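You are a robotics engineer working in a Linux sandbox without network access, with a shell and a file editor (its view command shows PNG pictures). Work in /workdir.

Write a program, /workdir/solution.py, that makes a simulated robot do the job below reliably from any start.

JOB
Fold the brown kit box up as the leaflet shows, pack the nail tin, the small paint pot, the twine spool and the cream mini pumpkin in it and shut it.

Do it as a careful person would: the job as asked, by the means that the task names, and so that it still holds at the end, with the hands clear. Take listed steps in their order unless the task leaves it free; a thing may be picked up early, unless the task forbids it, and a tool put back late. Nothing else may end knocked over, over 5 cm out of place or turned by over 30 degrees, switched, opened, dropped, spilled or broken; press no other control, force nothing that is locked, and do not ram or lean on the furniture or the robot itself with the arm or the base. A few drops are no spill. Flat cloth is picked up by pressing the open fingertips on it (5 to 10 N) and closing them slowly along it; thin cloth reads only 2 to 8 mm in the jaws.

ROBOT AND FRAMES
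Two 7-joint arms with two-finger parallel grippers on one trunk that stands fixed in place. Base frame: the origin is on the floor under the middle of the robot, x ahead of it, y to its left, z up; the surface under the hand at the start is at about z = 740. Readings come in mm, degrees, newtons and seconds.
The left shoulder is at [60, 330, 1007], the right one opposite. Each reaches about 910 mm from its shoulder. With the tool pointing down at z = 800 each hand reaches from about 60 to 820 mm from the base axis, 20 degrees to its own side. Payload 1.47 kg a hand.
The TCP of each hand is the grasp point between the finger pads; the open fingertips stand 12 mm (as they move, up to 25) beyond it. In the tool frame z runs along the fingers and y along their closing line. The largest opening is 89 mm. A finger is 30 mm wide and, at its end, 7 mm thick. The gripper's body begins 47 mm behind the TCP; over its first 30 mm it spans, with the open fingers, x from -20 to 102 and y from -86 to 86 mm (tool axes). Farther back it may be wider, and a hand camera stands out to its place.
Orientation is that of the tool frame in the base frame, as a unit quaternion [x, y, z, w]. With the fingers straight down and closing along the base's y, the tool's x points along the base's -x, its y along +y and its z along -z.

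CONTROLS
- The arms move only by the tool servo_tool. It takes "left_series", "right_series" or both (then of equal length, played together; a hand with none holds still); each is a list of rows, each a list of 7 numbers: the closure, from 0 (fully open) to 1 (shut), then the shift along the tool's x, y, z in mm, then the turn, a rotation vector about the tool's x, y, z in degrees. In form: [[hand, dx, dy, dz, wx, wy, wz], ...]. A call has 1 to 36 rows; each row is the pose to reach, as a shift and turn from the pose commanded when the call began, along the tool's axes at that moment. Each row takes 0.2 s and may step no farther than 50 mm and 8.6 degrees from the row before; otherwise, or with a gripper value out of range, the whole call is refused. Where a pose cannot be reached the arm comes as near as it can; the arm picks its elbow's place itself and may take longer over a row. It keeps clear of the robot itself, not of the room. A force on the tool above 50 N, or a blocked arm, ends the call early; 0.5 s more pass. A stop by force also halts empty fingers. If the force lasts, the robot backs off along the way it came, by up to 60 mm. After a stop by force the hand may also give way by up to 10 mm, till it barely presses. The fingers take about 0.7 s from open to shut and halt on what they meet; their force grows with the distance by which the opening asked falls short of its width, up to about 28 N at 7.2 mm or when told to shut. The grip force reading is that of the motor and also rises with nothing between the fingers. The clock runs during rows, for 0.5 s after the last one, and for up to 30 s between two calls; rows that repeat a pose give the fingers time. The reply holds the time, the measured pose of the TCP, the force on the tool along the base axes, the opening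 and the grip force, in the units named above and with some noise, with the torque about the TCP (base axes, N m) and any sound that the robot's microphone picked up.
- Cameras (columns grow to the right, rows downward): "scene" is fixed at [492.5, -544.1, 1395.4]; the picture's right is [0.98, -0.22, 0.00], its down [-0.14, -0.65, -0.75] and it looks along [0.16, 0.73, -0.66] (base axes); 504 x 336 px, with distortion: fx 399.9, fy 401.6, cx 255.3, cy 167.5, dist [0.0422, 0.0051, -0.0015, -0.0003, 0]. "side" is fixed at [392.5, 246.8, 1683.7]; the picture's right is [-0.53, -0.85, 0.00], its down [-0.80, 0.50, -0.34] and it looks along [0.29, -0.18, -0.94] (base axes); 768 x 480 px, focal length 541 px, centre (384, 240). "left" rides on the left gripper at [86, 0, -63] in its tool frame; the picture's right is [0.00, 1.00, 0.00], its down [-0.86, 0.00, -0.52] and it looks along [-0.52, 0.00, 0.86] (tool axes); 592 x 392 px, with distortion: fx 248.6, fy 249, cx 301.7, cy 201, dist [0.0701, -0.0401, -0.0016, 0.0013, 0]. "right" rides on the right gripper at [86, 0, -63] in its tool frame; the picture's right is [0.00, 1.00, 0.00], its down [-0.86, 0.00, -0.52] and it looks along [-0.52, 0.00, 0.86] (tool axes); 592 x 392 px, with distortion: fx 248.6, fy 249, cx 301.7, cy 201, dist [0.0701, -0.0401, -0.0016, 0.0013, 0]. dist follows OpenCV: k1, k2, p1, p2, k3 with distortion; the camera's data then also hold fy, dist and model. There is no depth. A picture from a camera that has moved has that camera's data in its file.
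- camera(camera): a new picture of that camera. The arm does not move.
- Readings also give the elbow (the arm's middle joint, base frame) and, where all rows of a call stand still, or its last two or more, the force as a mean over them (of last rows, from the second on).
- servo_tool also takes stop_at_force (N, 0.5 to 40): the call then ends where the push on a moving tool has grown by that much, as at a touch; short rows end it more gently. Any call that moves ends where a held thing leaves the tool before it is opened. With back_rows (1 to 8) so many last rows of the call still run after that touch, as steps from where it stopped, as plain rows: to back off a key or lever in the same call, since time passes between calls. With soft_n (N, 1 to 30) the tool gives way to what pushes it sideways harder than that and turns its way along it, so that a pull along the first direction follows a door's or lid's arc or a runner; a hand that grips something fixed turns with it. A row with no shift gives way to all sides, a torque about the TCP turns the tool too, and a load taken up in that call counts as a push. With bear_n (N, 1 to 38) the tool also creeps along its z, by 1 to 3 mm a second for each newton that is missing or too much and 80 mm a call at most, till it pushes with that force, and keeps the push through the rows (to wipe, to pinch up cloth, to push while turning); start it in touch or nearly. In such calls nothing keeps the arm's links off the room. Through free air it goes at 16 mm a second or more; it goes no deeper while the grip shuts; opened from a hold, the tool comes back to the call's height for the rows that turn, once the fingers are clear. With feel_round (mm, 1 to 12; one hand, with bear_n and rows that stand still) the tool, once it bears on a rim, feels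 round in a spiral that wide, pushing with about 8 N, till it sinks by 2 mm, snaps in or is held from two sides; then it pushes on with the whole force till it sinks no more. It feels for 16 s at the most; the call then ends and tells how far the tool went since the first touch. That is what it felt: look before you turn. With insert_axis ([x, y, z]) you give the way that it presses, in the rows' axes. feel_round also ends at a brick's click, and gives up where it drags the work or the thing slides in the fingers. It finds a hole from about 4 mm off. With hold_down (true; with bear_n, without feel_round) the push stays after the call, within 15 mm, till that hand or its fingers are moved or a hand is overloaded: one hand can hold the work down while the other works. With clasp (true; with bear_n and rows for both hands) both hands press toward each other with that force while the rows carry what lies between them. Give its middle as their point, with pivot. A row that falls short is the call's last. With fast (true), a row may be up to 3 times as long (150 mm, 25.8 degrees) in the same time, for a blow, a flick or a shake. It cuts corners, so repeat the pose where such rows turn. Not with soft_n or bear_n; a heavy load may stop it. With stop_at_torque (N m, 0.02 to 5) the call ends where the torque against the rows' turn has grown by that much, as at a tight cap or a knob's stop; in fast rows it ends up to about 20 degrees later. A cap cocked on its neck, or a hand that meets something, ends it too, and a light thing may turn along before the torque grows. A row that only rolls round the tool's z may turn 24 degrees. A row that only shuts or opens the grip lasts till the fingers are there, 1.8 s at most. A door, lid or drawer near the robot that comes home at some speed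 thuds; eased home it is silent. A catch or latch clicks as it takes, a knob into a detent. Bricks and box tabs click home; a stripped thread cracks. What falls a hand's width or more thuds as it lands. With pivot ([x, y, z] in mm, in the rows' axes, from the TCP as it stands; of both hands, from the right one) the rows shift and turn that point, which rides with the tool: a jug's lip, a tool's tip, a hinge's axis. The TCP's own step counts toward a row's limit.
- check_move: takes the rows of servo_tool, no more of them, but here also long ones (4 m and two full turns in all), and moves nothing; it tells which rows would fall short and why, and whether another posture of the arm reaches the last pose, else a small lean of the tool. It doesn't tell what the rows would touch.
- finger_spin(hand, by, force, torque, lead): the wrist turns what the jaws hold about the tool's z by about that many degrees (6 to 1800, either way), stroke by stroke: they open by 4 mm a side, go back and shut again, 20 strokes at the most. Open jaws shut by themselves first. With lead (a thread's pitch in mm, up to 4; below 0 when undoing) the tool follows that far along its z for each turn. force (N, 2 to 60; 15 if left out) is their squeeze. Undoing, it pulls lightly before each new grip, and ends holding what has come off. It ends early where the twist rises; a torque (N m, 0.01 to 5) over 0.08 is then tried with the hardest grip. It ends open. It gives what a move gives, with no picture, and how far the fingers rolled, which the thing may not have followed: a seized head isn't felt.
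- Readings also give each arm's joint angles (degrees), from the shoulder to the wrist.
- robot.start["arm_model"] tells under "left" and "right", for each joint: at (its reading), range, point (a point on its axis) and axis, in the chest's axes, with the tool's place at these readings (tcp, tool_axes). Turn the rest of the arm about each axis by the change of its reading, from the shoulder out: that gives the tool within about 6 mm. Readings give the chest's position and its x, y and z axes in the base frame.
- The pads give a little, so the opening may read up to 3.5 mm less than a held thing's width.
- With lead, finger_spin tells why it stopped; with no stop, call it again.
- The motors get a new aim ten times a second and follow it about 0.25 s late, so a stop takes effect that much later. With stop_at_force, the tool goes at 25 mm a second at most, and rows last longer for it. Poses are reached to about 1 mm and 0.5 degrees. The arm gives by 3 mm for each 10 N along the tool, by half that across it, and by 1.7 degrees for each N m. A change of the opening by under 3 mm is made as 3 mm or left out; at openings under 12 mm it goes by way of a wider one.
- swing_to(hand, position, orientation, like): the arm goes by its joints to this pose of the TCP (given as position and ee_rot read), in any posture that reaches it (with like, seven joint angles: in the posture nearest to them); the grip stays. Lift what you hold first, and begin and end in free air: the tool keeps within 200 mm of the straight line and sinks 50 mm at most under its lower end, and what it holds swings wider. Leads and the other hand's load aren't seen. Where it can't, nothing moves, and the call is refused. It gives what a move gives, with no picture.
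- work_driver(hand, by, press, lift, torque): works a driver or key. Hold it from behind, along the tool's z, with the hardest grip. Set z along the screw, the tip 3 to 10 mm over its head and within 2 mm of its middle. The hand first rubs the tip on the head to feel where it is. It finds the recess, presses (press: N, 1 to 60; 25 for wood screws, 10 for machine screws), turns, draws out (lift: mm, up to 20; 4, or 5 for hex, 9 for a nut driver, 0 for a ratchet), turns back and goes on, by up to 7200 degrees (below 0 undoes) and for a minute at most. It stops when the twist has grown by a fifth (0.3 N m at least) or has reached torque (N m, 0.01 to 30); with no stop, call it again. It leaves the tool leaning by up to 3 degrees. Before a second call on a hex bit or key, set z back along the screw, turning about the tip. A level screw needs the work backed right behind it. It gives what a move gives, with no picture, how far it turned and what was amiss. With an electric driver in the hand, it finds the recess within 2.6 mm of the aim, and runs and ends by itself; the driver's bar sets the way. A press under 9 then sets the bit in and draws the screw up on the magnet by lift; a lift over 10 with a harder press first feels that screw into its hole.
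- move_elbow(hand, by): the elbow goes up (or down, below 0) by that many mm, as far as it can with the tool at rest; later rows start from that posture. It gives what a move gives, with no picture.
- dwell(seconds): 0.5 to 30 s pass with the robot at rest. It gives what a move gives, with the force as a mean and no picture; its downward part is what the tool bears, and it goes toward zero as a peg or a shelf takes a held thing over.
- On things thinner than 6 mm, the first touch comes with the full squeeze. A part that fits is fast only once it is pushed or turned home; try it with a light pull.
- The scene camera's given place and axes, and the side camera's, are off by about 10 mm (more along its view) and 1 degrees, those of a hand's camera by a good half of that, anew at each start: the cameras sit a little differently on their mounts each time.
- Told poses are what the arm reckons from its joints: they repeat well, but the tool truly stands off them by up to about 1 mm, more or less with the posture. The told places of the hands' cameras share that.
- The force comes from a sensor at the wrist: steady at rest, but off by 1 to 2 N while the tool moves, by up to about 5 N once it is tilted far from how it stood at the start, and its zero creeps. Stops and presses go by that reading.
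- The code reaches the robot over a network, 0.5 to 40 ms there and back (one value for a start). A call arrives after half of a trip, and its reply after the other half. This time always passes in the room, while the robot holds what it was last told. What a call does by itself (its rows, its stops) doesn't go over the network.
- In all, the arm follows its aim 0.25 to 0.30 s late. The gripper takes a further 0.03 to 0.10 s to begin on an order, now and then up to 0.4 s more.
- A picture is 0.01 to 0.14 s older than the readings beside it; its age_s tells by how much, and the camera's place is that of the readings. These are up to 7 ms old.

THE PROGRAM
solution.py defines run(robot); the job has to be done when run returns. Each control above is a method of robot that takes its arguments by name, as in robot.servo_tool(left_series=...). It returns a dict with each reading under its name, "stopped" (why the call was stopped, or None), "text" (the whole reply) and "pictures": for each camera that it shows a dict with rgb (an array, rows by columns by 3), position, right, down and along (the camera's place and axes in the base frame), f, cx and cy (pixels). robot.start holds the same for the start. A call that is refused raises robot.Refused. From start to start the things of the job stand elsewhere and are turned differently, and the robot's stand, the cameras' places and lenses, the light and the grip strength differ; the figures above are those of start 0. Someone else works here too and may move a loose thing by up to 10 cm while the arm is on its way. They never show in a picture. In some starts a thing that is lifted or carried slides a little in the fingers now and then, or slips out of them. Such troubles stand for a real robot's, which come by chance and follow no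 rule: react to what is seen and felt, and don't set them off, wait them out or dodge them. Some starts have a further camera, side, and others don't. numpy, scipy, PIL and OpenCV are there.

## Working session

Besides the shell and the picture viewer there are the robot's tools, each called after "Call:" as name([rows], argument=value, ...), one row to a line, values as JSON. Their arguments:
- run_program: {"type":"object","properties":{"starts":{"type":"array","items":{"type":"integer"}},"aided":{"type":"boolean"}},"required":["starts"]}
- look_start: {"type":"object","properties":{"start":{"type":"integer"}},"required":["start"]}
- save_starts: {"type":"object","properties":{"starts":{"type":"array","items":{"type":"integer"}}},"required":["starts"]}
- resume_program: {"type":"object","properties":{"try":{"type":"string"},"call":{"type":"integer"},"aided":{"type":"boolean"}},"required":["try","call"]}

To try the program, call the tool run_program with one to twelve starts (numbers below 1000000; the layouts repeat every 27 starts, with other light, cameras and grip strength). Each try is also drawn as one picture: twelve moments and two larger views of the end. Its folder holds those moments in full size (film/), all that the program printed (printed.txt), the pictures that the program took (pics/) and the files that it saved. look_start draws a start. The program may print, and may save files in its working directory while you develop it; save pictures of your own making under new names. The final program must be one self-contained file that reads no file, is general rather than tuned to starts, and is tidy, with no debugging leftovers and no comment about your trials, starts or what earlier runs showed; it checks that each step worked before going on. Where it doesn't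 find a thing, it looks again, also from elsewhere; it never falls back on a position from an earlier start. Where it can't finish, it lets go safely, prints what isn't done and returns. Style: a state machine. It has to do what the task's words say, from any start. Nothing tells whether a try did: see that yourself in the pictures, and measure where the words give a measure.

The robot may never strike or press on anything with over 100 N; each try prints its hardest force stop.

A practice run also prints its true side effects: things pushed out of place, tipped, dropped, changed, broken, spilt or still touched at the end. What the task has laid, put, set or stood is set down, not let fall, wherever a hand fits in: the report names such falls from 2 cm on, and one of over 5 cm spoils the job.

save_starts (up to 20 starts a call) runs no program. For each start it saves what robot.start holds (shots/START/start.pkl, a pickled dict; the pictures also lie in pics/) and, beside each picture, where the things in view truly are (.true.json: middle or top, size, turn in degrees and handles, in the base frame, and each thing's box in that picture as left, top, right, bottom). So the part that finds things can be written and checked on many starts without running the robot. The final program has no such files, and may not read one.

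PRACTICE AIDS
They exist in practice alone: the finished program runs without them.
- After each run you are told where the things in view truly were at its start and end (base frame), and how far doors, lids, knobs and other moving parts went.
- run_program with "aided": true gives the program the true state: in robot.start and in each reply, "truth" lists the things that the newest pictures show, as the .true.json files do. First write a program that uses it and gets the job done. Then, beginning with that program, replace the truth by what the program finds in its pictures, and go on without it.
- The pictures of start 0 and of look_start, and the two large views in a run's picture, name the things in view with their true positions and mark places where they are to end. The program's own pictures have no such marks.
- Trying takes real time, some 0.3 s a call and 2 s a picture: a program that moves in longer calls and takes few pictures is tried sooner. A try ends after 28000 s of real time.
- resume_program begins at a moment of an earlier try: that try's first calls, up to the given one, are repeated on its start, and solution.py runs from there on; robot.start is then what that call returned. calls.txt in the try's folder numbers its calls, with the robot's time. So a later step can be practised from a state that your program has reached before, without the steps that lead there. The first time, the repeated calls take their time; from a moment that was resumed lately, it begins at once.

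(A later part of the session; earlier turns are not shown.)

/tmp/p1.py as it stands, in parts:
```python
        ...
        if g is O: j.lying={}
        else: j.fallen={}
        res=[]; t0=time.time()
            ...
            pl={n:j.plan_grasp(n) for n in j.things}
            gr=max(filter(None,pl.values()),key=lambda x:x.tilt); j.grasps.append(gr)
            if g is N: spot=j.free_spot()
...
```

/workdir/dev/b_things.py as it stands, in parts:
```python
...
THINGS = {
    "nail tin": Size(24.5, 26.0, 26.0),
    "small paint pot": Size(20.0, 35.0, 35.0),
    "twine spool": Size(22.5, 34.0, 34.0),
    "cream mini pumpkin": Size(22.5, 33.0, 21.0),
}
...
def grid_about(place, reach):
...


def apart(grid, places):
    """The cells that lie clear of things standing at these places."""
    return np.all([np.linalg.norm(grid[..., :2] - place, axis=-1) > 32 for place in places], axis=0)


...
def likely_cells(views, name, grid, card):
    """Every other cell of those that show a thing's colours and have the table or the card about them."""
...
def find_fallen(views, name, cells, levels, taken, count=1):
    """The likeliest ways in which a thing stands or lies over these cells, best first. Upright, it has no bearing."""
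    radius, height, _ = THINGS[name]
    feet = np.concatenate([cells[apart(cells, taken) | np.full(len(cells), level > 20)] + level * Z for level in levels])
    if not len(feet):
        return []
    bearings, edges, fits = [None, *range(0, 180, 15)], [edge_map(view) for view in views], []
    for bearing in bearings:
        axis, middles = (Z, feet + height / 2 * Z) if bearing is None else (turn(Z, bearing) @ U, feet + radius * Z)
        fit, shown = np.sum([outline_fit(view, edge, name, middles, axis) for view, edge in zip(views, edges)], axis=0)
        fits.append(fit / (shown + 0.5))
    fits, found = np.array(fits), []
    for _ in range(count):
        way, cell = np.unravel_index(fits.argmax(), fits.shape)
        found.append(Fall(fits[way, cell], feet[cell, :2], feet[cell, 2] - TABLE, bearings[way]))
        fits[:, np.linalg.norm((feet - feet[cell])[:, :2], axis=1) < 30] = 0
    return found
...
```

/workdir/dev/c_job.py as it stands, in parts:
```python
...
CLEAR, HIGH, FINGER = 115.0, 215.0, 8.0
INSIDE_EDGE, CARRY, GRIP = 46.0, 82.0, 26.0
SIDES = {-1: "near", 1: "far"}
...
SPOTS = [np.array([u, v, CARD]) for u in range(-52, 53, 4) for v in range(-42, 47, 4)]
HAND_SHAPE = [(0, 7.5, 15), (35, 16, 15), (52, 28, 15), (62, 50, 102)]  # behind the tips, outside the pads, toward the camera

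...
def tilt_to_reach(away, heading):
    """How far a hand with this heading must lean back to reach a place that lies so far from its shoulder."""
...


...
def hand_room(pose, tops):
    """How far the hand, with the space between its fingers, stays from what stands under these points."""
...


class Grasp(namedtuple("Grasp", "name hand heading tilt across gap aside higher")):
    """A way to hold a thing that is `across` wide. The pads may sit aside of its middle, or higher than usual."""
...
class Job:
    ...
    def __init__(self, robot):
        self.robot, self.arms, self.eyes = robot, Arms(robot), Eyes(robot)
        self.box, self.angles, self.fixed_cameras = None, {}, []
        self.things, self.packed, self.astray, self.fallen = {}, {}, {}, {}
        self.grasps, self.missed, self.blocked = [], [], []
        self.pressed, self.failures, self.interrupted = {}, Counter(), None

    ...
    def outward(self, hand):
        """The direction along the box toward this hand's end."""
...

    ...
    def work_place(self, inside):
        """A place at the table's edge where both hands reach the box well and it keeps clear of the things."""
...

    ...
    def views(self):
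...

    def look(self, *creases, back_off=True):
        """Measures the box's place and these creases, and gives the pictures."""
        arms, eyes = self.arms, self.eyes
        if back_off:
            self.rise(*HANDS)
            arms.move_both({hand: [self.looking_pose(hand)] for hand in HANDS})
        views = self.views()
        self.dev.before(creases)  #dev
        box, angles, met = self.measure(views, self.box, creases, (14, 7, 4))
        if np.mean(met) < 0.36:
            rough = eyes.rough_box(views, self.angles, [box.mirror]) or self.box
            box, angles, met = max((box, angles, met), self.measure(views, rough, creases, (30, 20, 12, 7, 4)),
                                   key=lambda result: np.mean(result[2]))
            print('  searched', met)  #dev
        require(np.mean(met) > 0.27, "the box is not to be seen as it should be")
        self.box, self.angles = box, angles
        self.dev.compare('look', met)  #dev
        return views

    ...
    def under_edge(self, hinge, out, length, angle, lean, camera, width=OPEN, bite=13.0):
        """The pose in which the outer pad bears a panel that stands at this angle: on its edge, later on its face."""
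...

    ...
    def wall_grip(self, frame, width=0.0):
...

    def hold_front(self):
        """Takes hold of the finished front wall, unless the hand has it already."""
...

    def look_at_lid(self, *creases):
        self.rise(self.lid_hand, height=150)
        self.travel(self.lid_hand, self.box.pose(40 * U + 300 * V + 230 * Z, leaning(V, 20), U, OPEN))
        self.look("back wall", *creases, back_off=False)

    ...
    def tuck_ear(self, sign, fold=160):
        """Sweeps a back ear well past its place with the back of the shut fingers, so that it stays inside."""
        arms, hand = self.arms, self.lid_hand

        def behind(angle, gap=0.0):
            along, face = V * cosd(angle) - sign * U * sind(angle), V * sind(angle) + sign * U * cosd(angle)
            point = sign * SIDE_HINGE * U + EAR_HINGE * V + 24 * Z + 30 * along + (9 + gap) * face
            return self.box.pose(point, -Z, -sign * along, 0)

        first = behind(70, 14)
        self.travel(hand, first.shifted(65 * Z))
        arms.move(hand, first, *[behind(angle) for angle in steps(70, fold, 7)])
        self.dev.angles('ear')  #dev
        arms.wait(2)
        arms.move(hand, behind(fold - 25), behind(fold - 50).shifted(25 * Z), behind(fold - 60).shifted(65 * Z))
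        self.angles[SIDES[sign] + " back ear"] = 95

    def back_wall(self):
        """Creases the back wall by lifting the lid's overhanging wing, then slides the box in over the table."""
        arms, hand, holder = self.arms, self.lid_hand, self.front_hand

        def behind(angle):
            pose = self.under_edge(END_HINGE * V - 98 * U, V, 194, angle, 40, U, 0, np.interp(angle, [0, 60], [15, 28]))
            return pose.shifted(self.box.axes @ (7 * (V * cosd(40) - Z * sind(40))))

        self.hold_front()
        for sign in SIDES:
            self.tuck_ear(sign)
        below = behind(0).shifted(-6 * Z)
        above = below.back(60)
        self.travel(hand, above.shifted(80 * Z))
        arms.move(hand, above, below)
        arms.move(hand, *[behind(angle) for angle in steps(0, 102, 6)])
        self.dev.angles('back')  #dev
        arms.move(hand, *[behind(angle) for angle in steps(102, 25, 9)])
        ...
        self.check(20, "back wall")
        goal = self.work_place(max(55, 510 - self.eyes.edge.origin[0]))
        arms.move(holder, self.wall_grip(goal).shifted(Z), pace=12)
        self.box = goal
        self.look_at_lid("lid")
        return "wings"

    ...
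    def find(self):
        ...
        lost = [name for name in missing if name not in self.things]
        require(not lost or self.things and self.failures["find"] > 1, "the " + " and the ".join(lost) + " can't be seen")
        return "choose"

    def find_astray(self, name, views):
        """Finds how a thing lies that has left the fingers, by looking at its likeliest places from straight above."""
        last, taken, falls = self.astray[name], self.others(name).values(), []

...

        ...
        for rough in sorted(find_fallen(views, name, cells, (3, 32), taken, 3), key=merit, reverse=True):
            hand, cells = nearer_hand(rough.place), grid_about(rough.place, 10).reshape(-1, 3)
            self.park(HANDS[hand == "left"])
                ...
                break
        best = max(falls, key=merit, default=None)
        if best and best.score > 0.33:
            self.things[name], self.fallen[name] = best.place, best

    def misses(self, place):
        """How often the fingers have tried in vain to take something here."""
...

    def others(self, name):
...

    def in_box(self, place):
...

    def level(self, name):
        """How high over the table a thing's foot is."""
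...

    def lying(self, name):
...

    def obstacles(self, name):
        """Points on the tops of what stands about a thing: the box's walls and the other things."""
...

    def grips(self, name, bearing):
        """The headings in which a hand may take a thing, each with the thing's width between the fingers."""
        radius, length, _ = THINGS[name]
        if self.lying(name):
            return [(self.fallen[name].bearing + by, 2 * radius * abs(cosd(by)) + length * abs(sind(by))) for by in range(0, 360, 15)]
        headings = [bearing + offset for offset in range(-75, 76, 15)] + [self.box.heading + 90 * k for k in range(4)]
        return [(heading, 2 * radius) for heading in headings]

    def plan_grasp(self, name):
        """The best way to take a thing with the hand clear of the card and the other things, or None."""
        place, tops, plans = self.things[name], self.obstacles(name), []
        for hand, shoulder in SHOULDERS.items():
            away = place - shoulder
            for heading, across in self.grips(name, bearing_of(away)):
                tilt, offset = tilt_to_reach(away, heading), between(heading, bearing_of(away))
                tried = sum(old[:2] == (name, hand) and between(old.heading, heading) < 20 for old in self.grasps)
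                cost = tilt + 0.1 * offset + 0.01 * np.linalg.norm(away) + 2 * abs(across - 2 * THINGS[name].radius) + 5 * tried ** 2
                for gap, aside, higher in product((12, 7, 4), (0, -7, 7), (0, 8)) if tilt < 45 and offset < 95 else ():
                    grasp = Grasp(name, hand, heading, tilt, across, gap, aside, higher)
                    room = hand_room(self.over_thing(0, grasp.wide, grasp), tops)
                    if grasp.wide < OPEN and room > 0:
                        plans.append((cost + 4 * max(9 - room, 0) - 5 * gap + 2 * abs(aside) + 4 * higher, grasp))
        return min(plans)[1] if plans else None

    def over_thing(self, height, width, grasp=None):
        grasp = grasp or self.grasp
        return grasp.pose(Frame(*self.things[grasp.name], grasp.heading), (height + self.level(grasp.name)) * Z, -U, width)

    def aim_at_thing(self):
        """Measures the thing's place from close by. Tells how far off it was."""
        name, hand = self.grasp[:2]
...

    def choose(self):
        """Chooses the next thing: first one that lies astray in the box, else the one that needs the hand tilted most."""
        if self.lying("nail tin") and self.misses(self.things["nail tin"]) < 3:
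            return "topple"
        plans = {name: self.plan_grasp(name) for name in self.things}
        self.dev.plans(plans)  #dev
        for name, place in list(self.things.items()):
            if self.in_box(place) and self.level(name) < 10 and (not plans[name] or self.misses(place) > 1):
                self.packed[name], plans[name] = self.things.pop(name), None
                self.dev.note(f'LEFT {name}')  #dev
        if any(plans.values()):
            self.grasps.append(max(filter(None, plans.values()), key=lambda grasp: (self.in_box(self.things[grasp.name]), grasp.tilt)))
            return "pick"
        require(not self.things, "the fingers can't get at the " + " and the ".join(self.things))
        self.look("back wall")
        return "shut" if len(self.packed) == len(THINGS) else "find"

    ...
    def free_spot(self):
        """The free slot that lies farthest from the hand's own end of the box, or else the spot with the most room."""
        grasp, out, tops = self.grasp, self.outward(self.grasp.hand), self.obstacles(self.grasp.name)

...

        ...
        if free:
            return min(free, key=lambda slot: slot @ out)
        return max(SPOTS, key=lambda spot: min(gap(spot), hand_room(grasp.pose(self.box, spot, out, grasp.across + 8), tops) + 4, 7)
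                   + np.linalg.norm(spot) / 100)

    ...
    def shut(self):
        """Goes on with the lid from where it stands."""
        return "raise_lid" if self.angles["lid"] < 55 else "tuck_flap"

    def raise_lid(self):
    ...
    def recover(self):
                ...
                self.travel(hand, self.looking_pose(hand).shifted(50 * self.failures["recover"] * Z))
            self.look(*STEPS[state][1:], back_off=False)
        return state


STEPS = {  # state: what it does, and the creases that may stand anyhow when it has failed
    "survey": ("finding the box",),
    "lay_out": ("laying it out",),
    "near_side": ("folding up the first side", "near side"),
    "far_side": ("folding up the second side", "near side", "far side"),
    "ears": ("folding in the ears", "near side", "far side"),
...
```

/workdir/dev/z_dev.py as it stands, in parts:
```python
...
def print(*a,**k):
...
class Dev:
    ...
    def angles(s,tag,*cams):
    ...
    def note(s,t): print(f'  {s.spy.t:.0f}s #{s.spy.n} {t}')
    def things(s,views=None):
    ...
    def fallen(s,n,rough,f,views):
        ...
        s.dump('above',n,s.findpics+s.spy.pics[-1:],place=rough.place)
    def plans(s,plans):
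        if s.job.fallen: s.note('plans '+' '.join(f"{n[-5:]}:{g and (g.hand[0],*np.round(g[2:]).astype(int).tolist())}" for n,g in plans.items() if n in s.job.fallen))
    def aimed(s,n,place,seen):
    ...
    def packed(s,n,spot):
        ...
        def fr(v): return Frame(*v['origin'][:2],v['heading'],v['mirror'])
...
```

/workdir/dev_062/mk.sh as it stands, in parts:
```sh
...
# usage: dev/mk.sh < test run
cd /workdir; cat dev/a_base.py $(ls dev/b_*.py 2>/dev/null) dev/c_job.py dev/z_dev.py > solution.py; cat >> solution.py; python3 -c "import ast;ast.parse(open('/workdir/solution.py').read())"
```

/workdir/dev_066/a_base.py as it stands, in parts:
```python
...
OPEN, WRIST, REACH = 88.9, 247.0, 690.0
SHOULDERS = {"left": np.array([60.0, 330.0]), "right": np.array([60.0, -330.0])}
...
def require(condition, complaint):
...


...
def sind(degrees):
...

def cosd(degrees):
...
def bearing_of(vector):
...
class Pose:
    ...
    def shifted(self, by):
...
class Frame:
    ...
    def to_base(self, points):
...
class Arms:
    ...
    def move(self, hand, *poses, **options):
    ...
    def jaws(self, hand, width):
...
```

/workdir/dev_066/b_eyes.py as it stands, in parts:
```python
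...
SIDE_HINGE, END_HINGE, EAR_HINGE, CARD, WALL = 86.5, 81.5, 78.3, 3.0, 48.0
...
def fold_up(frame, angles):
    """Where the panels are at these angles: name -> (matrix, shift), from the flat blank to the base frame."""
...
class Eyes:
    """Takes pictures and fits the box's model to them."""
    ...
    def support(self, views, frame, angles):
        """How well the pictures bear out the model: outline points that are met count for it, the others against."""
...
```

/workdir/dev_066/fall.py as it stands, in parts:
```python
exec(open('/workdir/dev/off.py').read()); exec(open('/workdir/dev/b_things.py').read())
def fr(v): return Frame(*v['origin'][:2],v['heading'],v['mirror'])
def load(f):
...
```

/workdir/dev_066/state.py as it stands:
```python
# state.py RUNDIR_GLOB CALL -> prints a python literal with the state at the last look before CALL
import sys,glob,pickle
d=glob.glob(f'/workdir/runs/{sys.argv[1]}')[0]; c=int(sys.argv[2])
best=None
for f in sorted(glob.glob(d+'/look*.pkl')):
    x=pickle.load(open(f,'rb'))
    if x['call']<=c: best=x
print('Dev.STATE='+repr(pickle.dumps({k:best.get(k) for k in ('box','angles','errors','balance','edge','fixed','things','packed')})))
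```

```bash
cd /workdir; grep "touch \|look" runs/067_start33/log.txt | tail -32 | cut -c1-150 | head -24; for s in 35 36 37 38; do echo "== $s"; awk '/DROP/{p=1} p' runs/067_start$s/log.txt | grep -v " look\| things\|touch True\|heard\|plans $" | cut -c1-150 | sed 's/cream mini //; s/small paint //' | grep -v "on purpose" | head -40; done
```

```text
630s #391 look34 [513.7  69.1] 3.3 met[47 59 28 60] back=8 | d[0.3 0.1] -0.3 t0 sF=89 feF=90 beF=98 front=90 top=80 inner=99 back=7 lid=-1 wN=57 wF=72
  672s #414 touch True 1.6 w44.4
  702s #431 touch True 0.5 w39.1
710s #441 look40 [513.6  69.1] 3.2 met[46 57 27 59] back=8 | d[0.4 0.1] -0.2 t0 sF=89 feF=90 beF=98 front=90 top=80 inner=99 back=7 lid=-1 wN=57 wF=72
  753s #464 touch True 0.1 w39.1
  779s #477 touch True 44.5 w48.8
  787s #480 touch True 0.4 w48.8
796s #490 look44 [513.7  69.6] 3.2 met[41 54 29 59] back=7 | d[0.2 0.6] -0.2 t0 sF=89 beF=98 front=90 top=80 inner=99 back=7 lid=-1 wN=57 wF=72 flap=7
  831s #508 touch True 44.2 w48.8
  841s #512 touch True 0.3 w48.8
850s #522 look47 [513.8  69.2] 3.3 met[47 51 26 61] back=8 | d[0.1 0.2] -0.3 t0 sF=89 beF=98 front=90 top=80 inner=99 back=7 lid=-1 wN=57 wF=72 flap=7
  883s #542 touch True 44.7 w48.8
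  893s #546 touch True 0.6 w48.8
903s #556 look50 [513.8  69.1] 3.3 met[49 60 27 60] back=8 | d[0.2 0.1] -0.3 t0 sF=89 beF=98 front=90 top=80 inner=99 back=7 lid=-1 wN=57 wF=72 flap=7
  937s #575 touch True 40.7 w48.8
  946s #578 touch True -0.6 w48.8
954s #588 look53 [514.   68.9] 3.2 met[42 59 27 59] back=8 | d[ 0.  -0.1] -0.2 t0 sF=89 beF=98 front=90 top=80 inner=99 back=7 lid=-1 wN=57 wF=72 flap
  986s #606 touch True 43.3 w48.8
  996s #610 touch True 0.3 w48.8
1005s #620 look56 [513.8  69. ] 3.3 met[47 52 25 60] back=8 | d[0.2 0. ] -0.3 t0 sF=89 beF=98 front=90 top=80 inner=99 back=7 lid=-1 wN=57 wF=72 flap=
  1037s #640 touch True 30.6 w48.8
  1046s #643 touch True 0.2 w48.8
1056s #653 look59 [513.8  69.2] 3.3 met[48 59 27 62] back=8 | d[0.2 0.2] -0.3 t0 sF=89 beF=98 front=90 top=80 inner=99 back=7 lid=-1 wN=57 wF=72 flap=
  1089s #671 touch True 44.6 w48.8
== 35
  439s #269 DROP pot mat at [665.6 -11.9] tilt 68
  465s #289 above t pot 0.43>0.52 uv[172. 109.] L0 bNone | e1.8 foot0 t0 y4
  465s #289 plans t pot:('r', 27, 0, 40, 12, 0, 0)
  487s #300 DROP nail tin wall at [ 595.1 -118.9] tilt 70
  512s #320 above l tin 0.46>0.54 uv[142. -27.] L0 bNone | e2.0 foot0 t0 y115
  520s #323 above t pot 0.44>0.57 uv[175. 105.] L0 bNone | e1.8 foot0 t0 y4
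  520s #323 plans l tin:('r', 19, 0, 49, 12, 0, 0) t pot:('r', 27, 0, 40, 12, 0, 0)
  539s #335 DROP twine spool wall at [ 596.8 -136.7] tilt 61
  565s #355 above l tin 0.41>0.42 uv[179. 105.] L0 bNone | e133.3 foot0 t0 y115
  569s #358 above l tin 0.38>0.45 uv[143. -26.] L0 bNone | e2.0 foot0 t0 y115
  572s #361 above l tin 0.30>0.43 uv[106. -31.] L27 bNone | e37.2 foot0 t0 y115
  582s #364 above t pot 0.47>0.56 uv[176. 107.] L0 bNone | e1.8 foot0 t0 y4
  590s #367 above spool 0.34>0.40 uv[107. -35.] L30 bNone | e2.2 foot17 t109 y165
  595s #370 above spool 0.26>0.17 uv[-84. 108.] L30 b15 | e237.0 foot17 t109 y165
  598s #373 above spool 0.25>0.24 uv[-123.   80.] L33 b15 | e256.5 foot17 t109 y165
  598s #373 plans l tin:('r', 4, 0, 49, 12, -7, 0) t pot:('r', 27, 0, 40, 12, 0, 0) spool:('r', -13, 0, 45, 12, 0, 0)
  620s #385 DROP pumpkin box at [ 498.2 -128. ] tilt 66
  646s #405 above l tin 0.40>0.41 uv[ 47. -53.] L0 bNone | e100.4 foot0 t0 y115
  649s #408 above l tin 0.39>0.38 uv[180. 110.] L6 bNone | e139.3 foot0 t0 y115
  652s #411 above l tin 0.33>0.40 uv[145. -26.] L0 bNone | e2.7 foot0 t0 y115
  659s #414 above t pot 0.45>0.54 uv[176. 107.] L0 bNone | e1.8 foot0 t0 y4
  666s #417 above spool 0.31>0.39 uv[106. -36.] L18 bNone | e2.7 foot17 t109 y165
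  669s #420 above spool 0.26>0.25 uv[ 96. -72.] L6 b75 | e40.3 foot17 t109 y165
  673s #423 above spool 0.27>0.22 uv[-126.   78.] L33 b15 | e257.9 foot17 t109 y165
  680s #426 above mpkin 0.40>0.50 uv[144. -26.] L6 bNone | e101.7 foot3 t0 y134
  680s #426 plans l tin:('r', 82, 0, 49, 4, 0, 8) t pot:('r', 27, 0, 40, 12, 0, 0) spool:('r', -10, 0, 45, 12, 0, 0) mpkin:('r', 4, 0, 45, 12, -7, 0)
  690s #432 short 23
Trouble in pick: the fingers came down on something
  713s #451 above l tin 0.43>0.41 uv[ 46. -53.] L0 bNone | e110.3 foot0 t0 y117
  716s #454 above l tin 0.36>0.45 uv[153. -23.] L0 bNone | e1.7 foot0 t0 y117
  719s #457 above l tin 0.39>0.40 uv[178. 111.] L0 bNone | e135.3 foot0 t0 y117
  725s #460 above t pot 0.46>0.56 uv[176. 107.] L0 bNone | e1.8 foot0 t0 y4
  731s #463 above spool 0.26>0.35 uv[111. -34.] L15 bNone | e3.8 foot12 t120 y164
  736s #466 above spool 0.26>0.18 uv[-87. 105.] L42 b90 | e241.4 foot12 t120 y164
  738s #469 above spool 0.27>0.22 uv[-126.   78.] L36 b15 | e261.2 foot12 t120 y164
  745s #472 above mpkin 0.58>0.65 uv[ 45. -50.] L6 bNone | e2.5 foot3 t0 y134
  745s #472 plans l tin:('r', 4, 0, 49, 12, 0, 0) t pot:('r', 27, 0, 40, 12, 0, 0) spool:('r', -10, 0, 45, 12, 0, 0) mpkin:('r', 77, 0, 45, 7, 0, 8)
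  755s #478 short 22
Trouble in pick: the fingers came down on something
  780s #497 above l tin 0.34>0.42 uv[153. -24.] L0 bNone | e3.1 foot0 t0 y117
== 36
  425s #257 DROP pot box at [560.9  64.3] tilt 54
  449s #277 above t pot 0.62>0.63 uv[51.  2.] L3 bNone | e0.9 foot3 t0 y169
  449s #277 plans t pot:('l', -13, 0, 40, 12, 0, 0)
  473s #290 packed pot left [-13   0  40  12   0   0] at[-37.  34.] off [ 2.  -0.6] z[743.0, 778.0] t0
  490s #302 DROP twine spool wall at [632.9  70.6] tilt 54
  515s #322 above spool 0.54>0.67 uv[128.  -7.] L0 bNone | e0.8 foot0 t0 y1
  515s #322 plans spool:('l', 0, 0, 45, 12, 0, 0)
  534s #334 DROP pumpkin mat at [693.2 130.5] tilt 60
  558s #354 above spool 0.56>0.65 uv[126.  -6.] L0 bNone | e1.0 foot0 t0 y0
  562s #357 above mpkin 0.56>0.65 uv[253.  59.] L6 bNone | e2.6 foot-14 t147 y160
  562s #357 plans spool:('l', 0, 0, 45, 12, 0, 0) mpkin:('r', 26, 22, 45, 12, 0, 0)
  588s #369 packed pumpkin right [26 22 45 12  0  0] at[-37. -22.] off [0.5 2.6] z[729.0, 791.0] t147
  588s #369 plans spool:('l', 0, 0, 45, 12, 0, 0)
  610s #382 DROP nail tin box at [520.4  45.8] tilt 80
  635s #402 above l tin 0.58>0.60 uv[47. 37.] L3 bNone | e0.8 foot3 t0 y129
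  641s #405 above spool 0.56>0.67 uv[126.  -6.] L0 bNone | e1.0 foot0 t0 y0
  641s #405 plans l tin:('r', -39, 0, 49, 12, 7, 0) spool:('l', 0, 0, 45, 12, 0, 0)
  668s #418 packed nail tin right [-39   0  49  12   7   0] at[ 37. -22.] off [-0.4 -2.1] z[743.0, 769.0] t0
  668s #418 plans spool:('l', 0, 0, 45, 12, 0, 0)
  695s #432 packed twine spool left [ 0  0 45 12  0  0] at[37. 34.] off [ 1.2 -1.1] z[743.0, 777.0] t0
!! 735 tuck_wings:1529 stopped in row 15 (left hand): the held thing left the tool; the commanded pose is now the measured one
The box is folded, packed and shut.
== 37
  416s #253 DROP twine spool box at [560.   49.1] tilt 54
  442s #273 above spool 0.52>0.53 uv[23. 31.] L0 b30 | e0.6 foot-1 t90 y29
  442s #273 plans spool:('l', 315, 0, 44, 12, 0, 0)
  464s #286 packed twine spool left [315   0  44  12   0   0] at[-37.  34.] off [ 2.2 -1.9] z[739.0, 792.0] t90
  486s #298 DROP pumpkin box at [522.2  30.1] tilt 54
  509s #318 above mpkin 0.49>0.64 uv[21. 44.] L6 bNone | e1.8 foot3 t0 y75
  509s #318 plans mpkin:('l', -33, 0, 45, 12, 0, 0)
  532s #331 packed pumpkin left [-33   0  45  12   0   0] at[37. 34.] off [1.1 0.8] z[743.0, 780.0] t0
  551s #343 DROP pot wall at [624.9  52.1] tilt 63
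  574s #363 above t pot 0.54>0.62 uv[159.  12.] L0 b0 | e1.8 foot-7 t87 y177
  574s #363 plans t pot:('l', 0, 0, 40, 12, 0, 0)
  594s #375 DROP nail tin mat at [641.9  72.1] tilt 82
  619s #395 above l tin 0.45>0.57 uv[123. -38.] L0 bNone | e0.6 foot0 t180 y36
  626s #398 above t pot 0.43>0.52 uv[184.  31.] L0 b0 | e0.4 foot-6 t87 y5
  626s #398 plans l tin:('l', -6, 0, 49, 12, 0, 0) t pot:('l', 0, 0, 40, 12, 0, 0)
  652s #411 packed nail tin left [-6  0 49 12  0  0] at[-37. -22.] off [ 1.6 -0.5] z[743.0, 769.0] t180
  652s #411 plans t pot:('l', 0, 0, 40, 12, 0, 0)
  677s #424 packed pot left [ 0  0 40 12  0  0] at[ 37. -22.] off [-0.3  0.4] z[736.0, 790.0] t87
!! 716 tuck_wings:1529 stopped in row 11 (left hand): the held thing left the tool; the commanded pose is now the measured one
The box is folded, packed and shut.
== 38
  474s #287 DROP pot mat at [685.   69.2] tilt 48
  498s #307 above l tin 0.49>0.52 uv[231.  57.] L0 bNone | e1.1 foot0 t0 y5
  509s #310 above t pot 0.49>0.56 uv[170. -10.] L0 bNone | e1.0 foot0 t0 y140
  509s #310 plans l tin:('r', 26, 18, 49, 12, 0, 0) t pot:('l', -23, 0, 40, 12, 0, 0)
  530s #321 DROP twine spool box at [540.8  50.2] tilt 52
  556s #341 above l tin 0.50>0.58 uv[230.  59.] L0 bNone | e1.1 foot0 t0 y5
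  567s #344 above t pot 0.49>0.56 uv[170. -10.] L0 bNone | e1.0 foot0 t0 y140
  576s #347 above spool 0.46>0.44 uv[-5. 37.] L0 b30 | e0.9 foot-2 t90 y26
  579s #350 above spool 0.26>0.28 uv[81. 39.] L3 b165 | e85.1 foot-2 t90 y26
  584s #353 above spool 0.31>0.23 uv[-111.  266.] L0 b75 | e253.4 foot-2 t90 y26
  584s #353 plans l tin:('r', 26, 16, 49, 12, 0, 0) t pot:('l', -23, 0, 40, 12, 0, 0) spool:('l', 285, 0, 44, 12, 0, 0)
  608s #365 packed twine spool left [285   0  44  12   0   0] at[-37.  34.] off [ 0.5 -1.7] z[739.0, 792.0] t90
  608s #365 plans l tin:('r', 26, 16, 49, 12, 0, 0) t pot:('l', -23, 0, 40, 12, 0, 0)
  632s #378 DROP pumpkin box at [561.7  34. ] tilt 64
  656s #398 above l tin 0.50>0.53 uv[231.  58.] L0 bNone | e1.1 foot0 t0 y5
  666s #401 above t pot 0.48>0.55 uv[170. -10.] L0 bNone | e1.0 foot0 t0 y140
  672s #404 above mpkin 0.50>0.65 uv[52. 18.] L6 bNone | e0.8 foot3 t0 y3
  672s #404 plans l tin:('r', 26, 16, 49, 12, 0, 0) t pot:('l', -23, 0, 40, 12, 0, 0) mpkin:('l', -5, 0, 45, 12, 0, 0)
  696s #417 packed pumpkin left [-5  0 45 12  0  0] at[37. 34.] off [ 1.4 -0.8] z[743.0, 780.0] t0
  696s #417 plans l tin:('r', 26, 16, 49, 12, 0, 0) t pot:('l', -23, 0, 40, 12, 0, 0)
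  724s #431 packed nail tin right [26 16 49 12  0  0] at[-37. -22.] off [-0.3  0.2] z[743.0, 769.0] t0
  724s #431 plans t pot:('l', -23, 0, 40, 12, 0, 0)
  750s #444 packed pot left [-23   0  40  12   0   0] at[ 37. -22.] off [-1.   1.2] z[743.0, 778.0] t0
The box is folded, packed and shut.
```

```bash
cd /workdir; awk '/780s/{p=1} p' runs/067_start35/log.txt | grep -v " above\| things\|touch True\|heard\|plans $" | cut -c1-190 | sed 's/cream mini //; s/small paint //' | grep -v "on purpose" | head -44
```

```text
Trouble in find: the twine spool can't be seen
823s #526 look71 [474.8 -83.9] -13.2 met[25 54 62 55] back=11 | d[-1.2  1.6] -0.8 t0 sF=89 beF=98 front=90 top=81 inner=98 back=12 lid=-1 wN=57 wF=71 flap=79 
Trouble in find: the twine spool can't be seen
888s #570 look83 [474.9 -83.7] -13.2 met[45 55 63 56] back=11 | d[-1.2  1.5] -0.8 t0 sF=89 beF=98 front=90 top=81 inner=98 back=12 lid=-1 wN=57 wF=71 flap=79 
  950s #609 plans l tin:('r', 19, 0, 49, 12, 0, 0) t pot:('r', 27, 0, 40, 12, 0, 0) mpkin:('r', 60, 0, 45, 7, 0, 8)
  950s #609 LEFT pumpkin
  975s #622 packed nail tin right [19  0 49 12  0  0] at[-37.  34.] off [-0.9  1. ] z[743.0, 769.0] t0
  975s #622 plans t pot:('r', 27, 0, 40, 12, 0, 0)
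  999s #635 packed pot right [27  0 40 12  0  0] at[37. 34.] off [0.1 1.1] z[743.0, 778.0] t0
1003s #641 look96 [475.3 -83.7] -13.4 met[49 56 45 59] back=10 | d[-1.7  1.3] -0.6 t0 sF=89 feN=90 feF=90 beF=98 front=90 top=81 inner=98 back=12 lid=-1 wN=57 wF=71 flap=79 
  1014s #650 plans spool:('r', 345, 0, 45, 12, -7, 0)
  1039s #664 packed twine spool right [345   0  45  12  -7   0] at[-37. -22.] off [-3.5  0.7] z[739.0, 793.0] t90
1043s #670 look99 [475.1 -83.3] -13.2 met[53 57 49 63] back=11 | d[-1.3  1.1] -0.8 t0 sF=89 feN=90 feF=90 beF=98 front=90 top=81 inner=98 back=12 lid=-1 wN=57 wF=71 flap=79 
!! 1076 tuck_wings:1526 left hand out of reach, approached as far as the arm can: row 4 (row 4: joint 1 at its end (1 is at the shoulder); short by 15.0 mm and 2.0 degrees)
Trouble in tuck_wings: a pose is out of reach
!! 1078 withdraw:1577 left hand out of reach, approached as far as the arm can: row 2 (row 2: joint 1 at its end (1 is at the shoulder); short by 20.0 mm and 0.0 degrees)
1088s #700 look100 [473.9 -90.8] -9.7 met[48 53  4 45] back=95 lid=83 | d[-1.   0.6] -0.3 t0 sF=89 beN=96 beF=98 front=90 top=81 inner=98 back=53 lid=20 wN=58 wF=71 flap=81 
  searched [np.float64(0.010526315789473684), np.float64(0.010948905109489052), np.float64(0.0), np.float64(0.489247311827957)]
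Trouble in tuck_flap: the box is not to be seen as it should be
  searched [np.float64(0.0), np.float64(0.0), np.float64(0.30246913580246915), np.float64(0.373015873015873)]
Trouble in recover: the box is not to be seen as it should be
  searched [np.float64(0.0), np.float64(0.9130434782608695), np.float64(0.13114754098360656), np.float64(0.043478260869565216)]
1118s #726 look101 [589.9 661.5] -8.8 met[ 0 91 13  4] back=137 lid=36 | d[ -26.5 -946.7] -1.2 t0 sF=90 beN=96 beF=99 front=90 top=81 inner=98 back=9 lid=13 wF=71 flap=80 
!! 1124 raise_lid:1476 right hand out of reach, approached as far as the arm can: row 9 (row 9: the arm would meet the other arm; short by 30.0 mm and 3.0 degrees) / stopped in row 9 (left h
Trouble in raise_lid: stopped in row 9 (left hand): the force on the tool passed its limit at 58 N (the readings are from after the stop) (hand on the other arm); the commanded pose is now t
!! 1125 recover:1594 stopped in row 3 (left hand): the force on the tool passed its limit at 66 N (the readings are from after the stop) (hand on the other arm); the commanded pose is now th
Trouble in recover: stopped in row 3 (left hand): the force on the tool passed its limit at 66 N (the readings are from after the stop) (hand on the other arm); the commanded pose is now the
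!! 1126 recover:1594 stopped in row 3 (left hand): the force on the tool passed its limit at 72 N (the readings are from after the stop) (hand on the other arm); the commanded pose is now th
Trouble in recover: stopped in row 3 (left hand): the force on the tool passed its limit at 72 N (the readings are from after the stop) (hand on the other arm); the commanded pose is now the
Not done: shutting the box.
```

View /workdir/runs/067_start35/film.png

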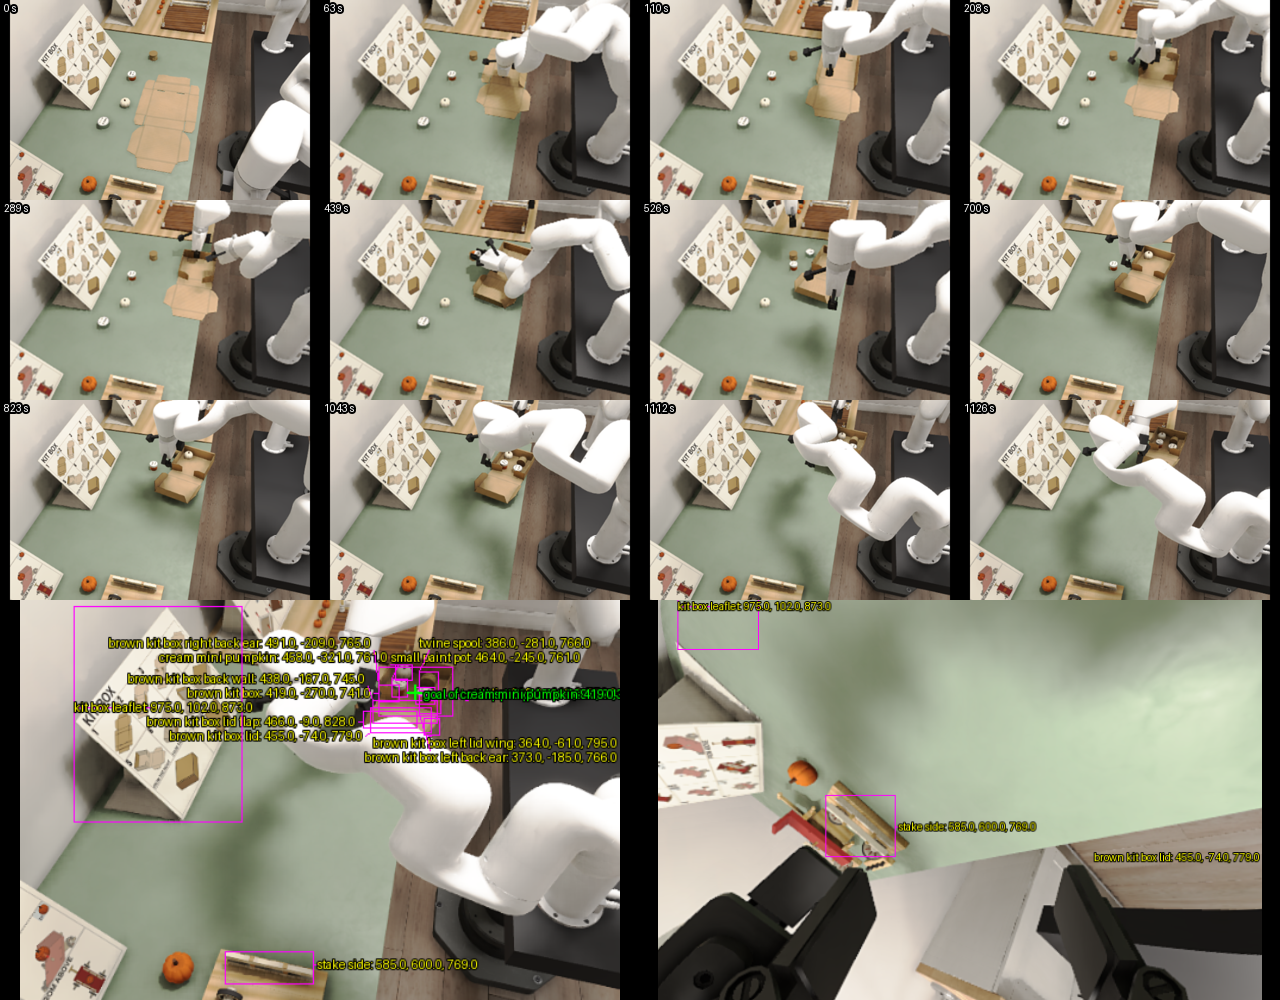

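```bash
cd /workdir; awk '/DROP/{p=1} p' runs/067_start35/log.txt | grep " look\|!!" | head -7 | cut -c1-90; sed -n 259,272p dev/b_eyes.py; awk '/DROP/{p=1} p' runs/067_start33/log.txt | grep " look\|!!\|touch" | head -9 | cut -c1-90
```

```text
!! 440 dropping:1777 heard: thud
450s #280 look19 [478.5 -86. ] -13.2 met[48 32 38 58] back=11 | d[-1.7  0.7] -0.8 t0 sF=89
499s #311 look24 [476.9 -83.5] -12.6 met[54 56 61 63] back=11 | d[-1.2  1.3] -0.4 t0 sF=89
550s #346 look30 [475.6 -83.4] -13.2 met[42 58 57 57] back=11 | d[-1.8  1. ] -0.8 t0 sF=89
!! 621 dropping:1777 heard: thud
631s #396 look41 [475.5 -83.3] -13.1 met[50 54 58 58] back=11 | d[-1.7  1. ] -0.9 t0 sF=89
700s #442 look51 [475.1 -83.3] -13.3 met[53 56 55 59] back=11 | d[-1.3  1. ] -0.7 t0 sF=89
        return *unpack(x)[:2], met

    def support(self, views, frame, angles):
        """How well the pictures bear out the model: outline points that are met count for it, the others against."""
        outlines = [self.outline(view, fold_up(frame, angles), 4) for view in views]
        return sum(sum(len(match[1]) for match in matches) - 0.3 * sum(sought.values()) for matches, sought in outlines)

    def likeliest(self, views, frame, angles, crease, others):
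        """A crease's expected angle, unless the pictures clearly speak for one of the others."""
        supports = {angle: self.support(views, frame, {**angles, crease: angle}) for angle in others}
        supports[angles.get(crease, 0)] = self.support(views, frame, angles) + 25
        return max(supports, key=supports.get)

    def find_edge(self, views):
448s #277 look19 [504.8  64.2] 1.5 met[54 58 33 71] back=10 | d[0.2 0.2] 0.5 t0 sF=89 beF=
493s #309 look24 [505.1  63.5] 1.5 met[54 59 36 71] back=10 | d[-0.1 -0.5] 0.5 t0 sF=89 be
  536s #331 touch True -0.8 w34.0
!! 560 dropping:1775 the right forearm leant on something, up to 12 N
571s #356 look30 [513.8  68.9] 3.1 met[42 58 28 62] back=8 | d[ 0.2 -0. ] -0.1 t0 sF=89 be
  610s #378 touch True 43.6 w44.4
Trouble in place: the cream mini pumpkin touches too early
  621s #381 touch True -0.4 w44.4
630s #391 look34 [513.7  69.1] 3.3 met[47 59 28 60] back=8 | d[0.3 0.1] -0.3 t0 sF=89 feF=
```

```bash
cd /workdir; cat > /tmp/edit2.py <<'EOF'
s=open('dev/c_job.py').read()
def rep(a,b,cnt=1):
    global s
    assert s.count(a)==cnt,(s.count(a),a)
    s=s.replace(a,b)
def between(a,b,new):
    global s
    i=s.index(a); j=s.index(b,i); s=s[:i]+new+s[j:]

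rep('''        require(np.mean(met) > 0.27, "the box is not to be seen as it should be")
''','''        require(np.mean(met) > 0.27 and np.linalg.norm(box.origin - self.box.origin) < 250, "the box is not to be seen as it should be")
''')
# sliding
rep('''    def look_at_lid(self, *creases):''','''    def slide_box(self):
        """Takes the box by its front wall to where it stands square and well on the table."""
        self.hold_front()
        goal = self.work_place(max(55, PACKING_X - self.eyes.edge.origin[0]))
        self.arms.move(self.front_hand, self.wall_grip(goal).shifted(Z), pace=12)
        self.box = goal

    def look_at_lid(self, *creases):''')
rep('''        goal = self.work_place(max(55, 510 - self.eyes.edge.origin[0]))
        arms.move(holder, self.wall_grip(goal).shifted(Z), pace=12)
        self.box = goal
''','''        self.slide_box()
''')
rep('''        arms, hand, holder = self.arms, self.lid_hand, self.front_hand

        def behind(angle):
            pose = self.under_edge(END_HINGE''','''        arms, hand = self.arms, self.lid_hand

        def behind(angle):
            pose = self.under_edge(END_HINGE''')
rep('INSIDE_EDGE, CARRY, GRIP = 46.0, 82.0, 26.0','INSIDE_EDGE, PACKING_X, CARRY, GRIP = 46.0, 510.0, 82.0, 26.0')
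rep('''        return "raise_lid" if self.angles["lid"] < 55 else "tuck_flap"
''','''        if self.angles["lid"] > 55:
            return "tuck_flap"
        if between(self.box.heading, self.eyes.edge.heading) > 6 or self.box.origin[0] < PACKING_X - 25:
            self.slide_box()
            self.arms.jaws(self.front_hand, 30)
            self.look("back wall")
        return "raise_lid"
''')
rep('"""Goes on with the lid from where it stands."""','"""Goes on with the lid from where it stands, and first sets the box straight if it was knocked."""')
rep('''            self.look(*STEPS[state][1:], back_off=False)
''','''            if state == "shut":
                stands = [{**self.angles, "back wall": back, "lid": lid} for back, lid in LID_STANDS]
                self.angles = max(stands, key=partial(self.eyes.support, self.views(), self.box))
            self.look(*STEPS[state][1:], back_off=False)
''')
rep('''HAND_SHAPE = ''','''LID_STANDS = [*product(range(10, 91, 8), (0, 12, 24, 36)), *product([90], (48, 60, 68, 76, 90))]  # back wall, lid
HAND_SHAPE = ''')
# finding
rep('''        require(not lost or self.things and self.failures["find"] > 1, "the " + " and the ".join(lost) + " can't be seen")
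        return "choose"
''','''        require(not lost or self.things and self.failures["find"] > 1, "the " + " and the ".join(lost) + " can't be seen")
        if not lost:
            self.find_packed(views)
        return "choose"
''')
between('        last, taken, falls = self.astray','            hand, cells = nearer_hand','''        last, taken, falls = self.astray[name], self.packed.values(), []

        def merit(fall):
            return fall.score - np.interp(np.linalg.norm(fall.place - last), [100, 250], [0, 0.1]) - 0.06 * self.misses(fall.place)

        grid = grid_about(last, 240 + 80 * min(self.failures["find"], 3))
        cells = likely_cells(views, name, grid, fold_up(self.box, self.angles))
        cells = cells[apart(cells, self.things.values())]
        for rough in sorted(find_fallen(views, name, cells, (3, 32), taken, 3), key=merit, reverse=True):
''')
rep('''        if best and best.score > 0.33:
            self.things[name], self.fallen[name] = best.place, best
''','''        if best and merit(best) + 0.06 * self.misses(best.place) > 0.33:
            self.things[name], self.fallen[name] = best.place, best

    def find_packed(self, views):
        """Measures anew where the packed things are, as a knock may have shifted or rolled them."""
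        floor = self.box.to_base([(u, v, 0) for u in range(-66, 67, 3) for v in range(-57, 61, 3)])
        for name in self.packed:
            for fall in find_fallen(views, name, floor, [CARD], self.others(name).values()):
                self.dev.repacked(name, fall)  #dev
                if fall.score > 0.4:
                    self.packed[name] = fall.place
''')
between('    def grips(self','    def over_thing(','''    def grips(self, name, bearing):
        """The headings in which a hand may take a thing, each with the width between the fingers and how awkward it is."""
        radius, length, _ = THINGS[name]
        if self.lying(name):
            return [(self.fallen[name].bearing + by, 2 * radius * abs(cosd(by)) + length * abs(sind(by)),
                     25 * abs(sind(2 * by)) + 10 * abs(sind(by))) for by in range(0, 360, 15)]
        headings = [bearing + offset for offset in range(-75, 76, 15)] + [self.box.heading + 90 * k for k in range(4)]
        return [(heading, 2 * radius, 0) for heading in headings]

    def settled(self, name):
        """Whether a thing that left the fingers has come to rest on the box's bottom, where it may stay if need be."""
        return self.in_box(self.things[name]) and self.level(name) < 10

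    def plan_grasp(self, name):
        """The best way to take a thing with the hand clear of the card and the other things, or None."""
        place, tops, plans = self.things[name], self.obstacles(name), []
        for hand, shoulder in SHOULDERS.items():
            away = place - shoulder
            for heading, across, awkward in self.grips(name, bearing_of(away)):
                tilt, offset = tilt_to_reach(away, heading), between(heading, bearing_of(away))
                tried = sum(old[:2] == (name, hand) and between(old.heading, heading) < 20 for old in self.grasps)
                cost = awkward + tilt + 0.1 * offset + 0.01 * np.linalg.norm(away) + 5 * tried ** 2
                for gap, aside, higher in product((12, 7, 4), (0, -7, 7), (0, 8)) if tilt < 45 and offset < 95 else ():
                    grasp = Grasp(name, hand, heading, tilt, across, gap, aside, higher)
                    room = hand_room(self.over_thing(0, grasp.wide, grasp), tops)
                    if grasp.wide < OPEN and room > 3 * self.settled(name):
                        plans.append((cost + 4 * max(9 - room, 0) - 5 * gap + 2 * abs(aside) + 4 * higher, grasp))
        return min(plans)[1] if plans else None

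''')
between('    def choose(self):','        require(not self.things, "the fingers','''    def choose(self):
        """Chooses the next thing: first one that has gone astray, else the one that needs the hand tilted most."""
        if self.lying("nail tin") and self.misses(self.things["nail tin"]) < 3:
            return "topple"
        plans = {name: self.plan_grasp(name) for name in self.things}
        self.dev.plans(plans)  #dev
        for name, place in list(self.things.items()):
            if self.settled(name) and (not plans[name] or self.misses(place) > 1):
                self.packed[name], plans[name] = self.things.pop(name), None
                self.dev.note(f'LEFT {name}')  #dev
        if any(plans.values()):
            ranked = sorted(filter(None, plans.values()), key=lambda grasp: -grasp.tilt)
            self.steepest = ranked[0]
            self.grasps.append(max(ranked, key=lambda grasp: grasp.name in self.astray))
            return "pick"
''')
rep("self.grasps, self.missed, self.blocked = [], [], []","self.grasps, self.missed, self.blocked, self.steepest = [], [], [], None")
rep('''        """The free slot that lies farthest from the hand's own end of the box, or else the spot with the most room."""''',
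'''        """A free slot, or else the spot with the most room. The hand that tilts most gets the slots far from its own end."""''')
rep('''            return min(free, key=lambda slot: slot @ out)
''','''            away = out if grasp.tilt >= self.steepest.tilt else -self.outward(self.steepest.hand)
            return min(free, key=lambda slot: slot @ away)
''')
open('dev/c_job.py','w').write(s)

s=open('dev/z_dev.py').read()
rep('''    def plans(s,plans):
        if s.job.fallen:''','''    def repacked(s,n,f):
        t=s.spy.th.get(n); e=t and np.linalg.norm(f.place-t['centre'][:2]); m=np.linalg.norm(f.place-s.job.packed[n])
        if f.score<.42 or m>6 or (e or 0)>4: s.note(f"inbox {n[-5:]} {f.score:.2f} moved {m:.0f} e{e and round(e)}")
    def plans(s,plans):
        if set(plans)&set(s.job.fallen):''')
open('dev/z_dev.py','w').write(s)

s=open('dev/b_things.py').read()
rep('''    return np.all([np.linalg.norm(grid[..., :2] - place, axis=-1) > 32 for place in places], axis=0)
''','''    return np.all([np.linalg.norm(grid[..., :2] - place, axis=-1) > 32 for place in (*places, np.inf)], axis=0)
''')
rep("cells[apart(cells, taken) | np.full(len(cells), level > 20)]","cells[apart(cells, taken) | (level > 20)]")
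open('dev/b_things.py','w').write(s)
EOF
python3 /tmp/edit2.py; sed -i 's/j.fallen={}/j.fallen={}; j.astray={}/; s/j.grasps.append(gr)/j.grasps.append(gr); j.steepest=gr/' /tmp/p1.py; python3 /tmp/p1.py | grep -v same
cat > /tmp/l1.py <<'EOF'
exec(open('/workdir/dev/fall.py').read()); exec(open('/workdir/dev/c_job.py').read())
d=load('/workdir/runs/067_start35/look100.pkl'); e=Eyes.__new__(Eyes); e.errors=d['errors']; e.balance=d['balance']; e.edge=fr(d['edge']); e.cameras=list(d['errors'])
B=fr(d['prior'][0]); t0=time.time()
for b in (B,d['B']):
    r=sorted([(round(e.support(d['views'],b,{**d['prior'][1],'back wall':x,'lid':y})),x,y) for x,y in LID_STANDS],reverse=True); print(b.origin,b.heading,r[:6],time.time()-t0)
print(d['true'][1]['back wall'],d['true'][1]['lid'],d['true'][0]['origin'],d['true'][0]['heading'])
EOF
python3 /tmp/l1.py
```

```text
11 0.3s [('pot r 22 t32 w64 -37,-22', 'pot r 7 t32 w64 -37,-22')]
13 0.5s [('pot l -49 t30 w64 -37,34', 'ool r 9 t30 w69 -37,-22'), ('ool r 24 t30 w69 -37,-22', 'kin r 16 t28 w69 37,-22'), ('kin r 16 t28 w69 37,-22', 'pot l -19 t26 w64 -37,34')]
21 0.4s [('pot l -9 t14 w64 -37,34', 'pot l -24 t14 w64 -37,34')]
17 0.5s [('ool l -50 t40 w69 -37,-22', 'pot r 7 t34 w64 -37,34'), ('pot r 22 t32 w64 -37,34', 'ool l -20 t32 w69 -37,-22')]
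[475.1 -83.3 740. ] -13.157046312854346 [(37, 74, 0), (26, 58, 24), (17, 66, 0), (11, 66, 12), (9, 58, 12), (-13, 42, 36)] 1.7182471752166748
[473.9 -90.8 740. ] -9.728418602992683 [(395, 50, 24), (365, 58, 12), (286, 42, 36), (278, 66, 0), (244, 50, 36), (232, 58, 24)] 3.6019539833068848
53.4 20.1 [473. -90. 740.] -10.0
```

```bash
cd /workdir; cat > /tmp/edit3.py <<'EOF'
s=open('dev/c_job.py').read()
def rep(a,b,cnt=1):
    global s
    assert s.count(a)==cnt,(s.count(a),a)
    s=s.replace(a,b)
rep('''            if state == "shut":
                stands = [{**self.angles, "back wall": back, "lid": lid} for back, lid in LID_STANDS]
                self.angles = max(stands, key=partial(self.eyes.support, self.views(), self.box))
            self.look(*STEPS[state][1:], back_off=False)
''','''            views = self.look(*STEPS[state][1:], back_off=False)
            if state == "shut":
                stands = [{**self.angles, "back wall": back, "lid": lid} for back, lid in LID_STANDS]
                self.angles = max(stands, key=partial(self.eyes.support, views, self.box))
                self.dev.note(f"stand {self.angles['back wall']} {self.angles['lid']}")  #dev
''')
rep('''        def merit(fall):
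            return fall.score - np.interp(np.linalg.norm(fall.place - last), [100, 250], [0, 0.1]) - 0.06 * self.misses(fall.place)
''','''        def credit(fall):
            return fall.score - np.interp(np.linalg.norm(fall.place - last), [100, 250], [0, 0.1])

        def merit(fall):
            return credit(fall) - 0.06 * self.misses(fall.place)
''')
rep('''        best = max(falls, key=merit, default=None)
        if best and merit(best) + 0.06 * self.misses(best.place) > 0.33:
''','''        best = max((fall for fall in falls if credit(fall) > 0.33), key=merit, default=None)
        if best:
''')
open('dev/c_job.py','w').write(s)
s=open('dev/b_things.py').read()
rep('''    return np.all([np.linalg.norm(grid[..., :2] - place, axis=-1) > 32 for place in (*places, np.inf)], axis=0)
''','''    clear = np.ones(grid.shape[:-1], bool)
    for place in places:
        clear &= np.linalg.norm(grid[..., :2] - place, axis=-1) > 32
    return clear
''')
open('dev/b_things.py','w').write(s)
EOF
python3 /tmp/edit3.py; python3 dev/state.py 062_start22 260 | cut -c1-80; grep -n "" runs/062_start22/calls.txt | sed -n 258,263p | cut -c1-100
```

```text
Dev.STATE=b'\x80\x04\x95\xcf\x06\x00\x00\x00\x00\x00\x00}\x94(\x8c\x03box\x94}\x
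258:258 407.9 s camera
259:259 408.0 s camera
260:260 408.0 s camera
261:261 408.6 s camera
262:262 408.7 s camera
263:263 410.4 s servo_tool
```

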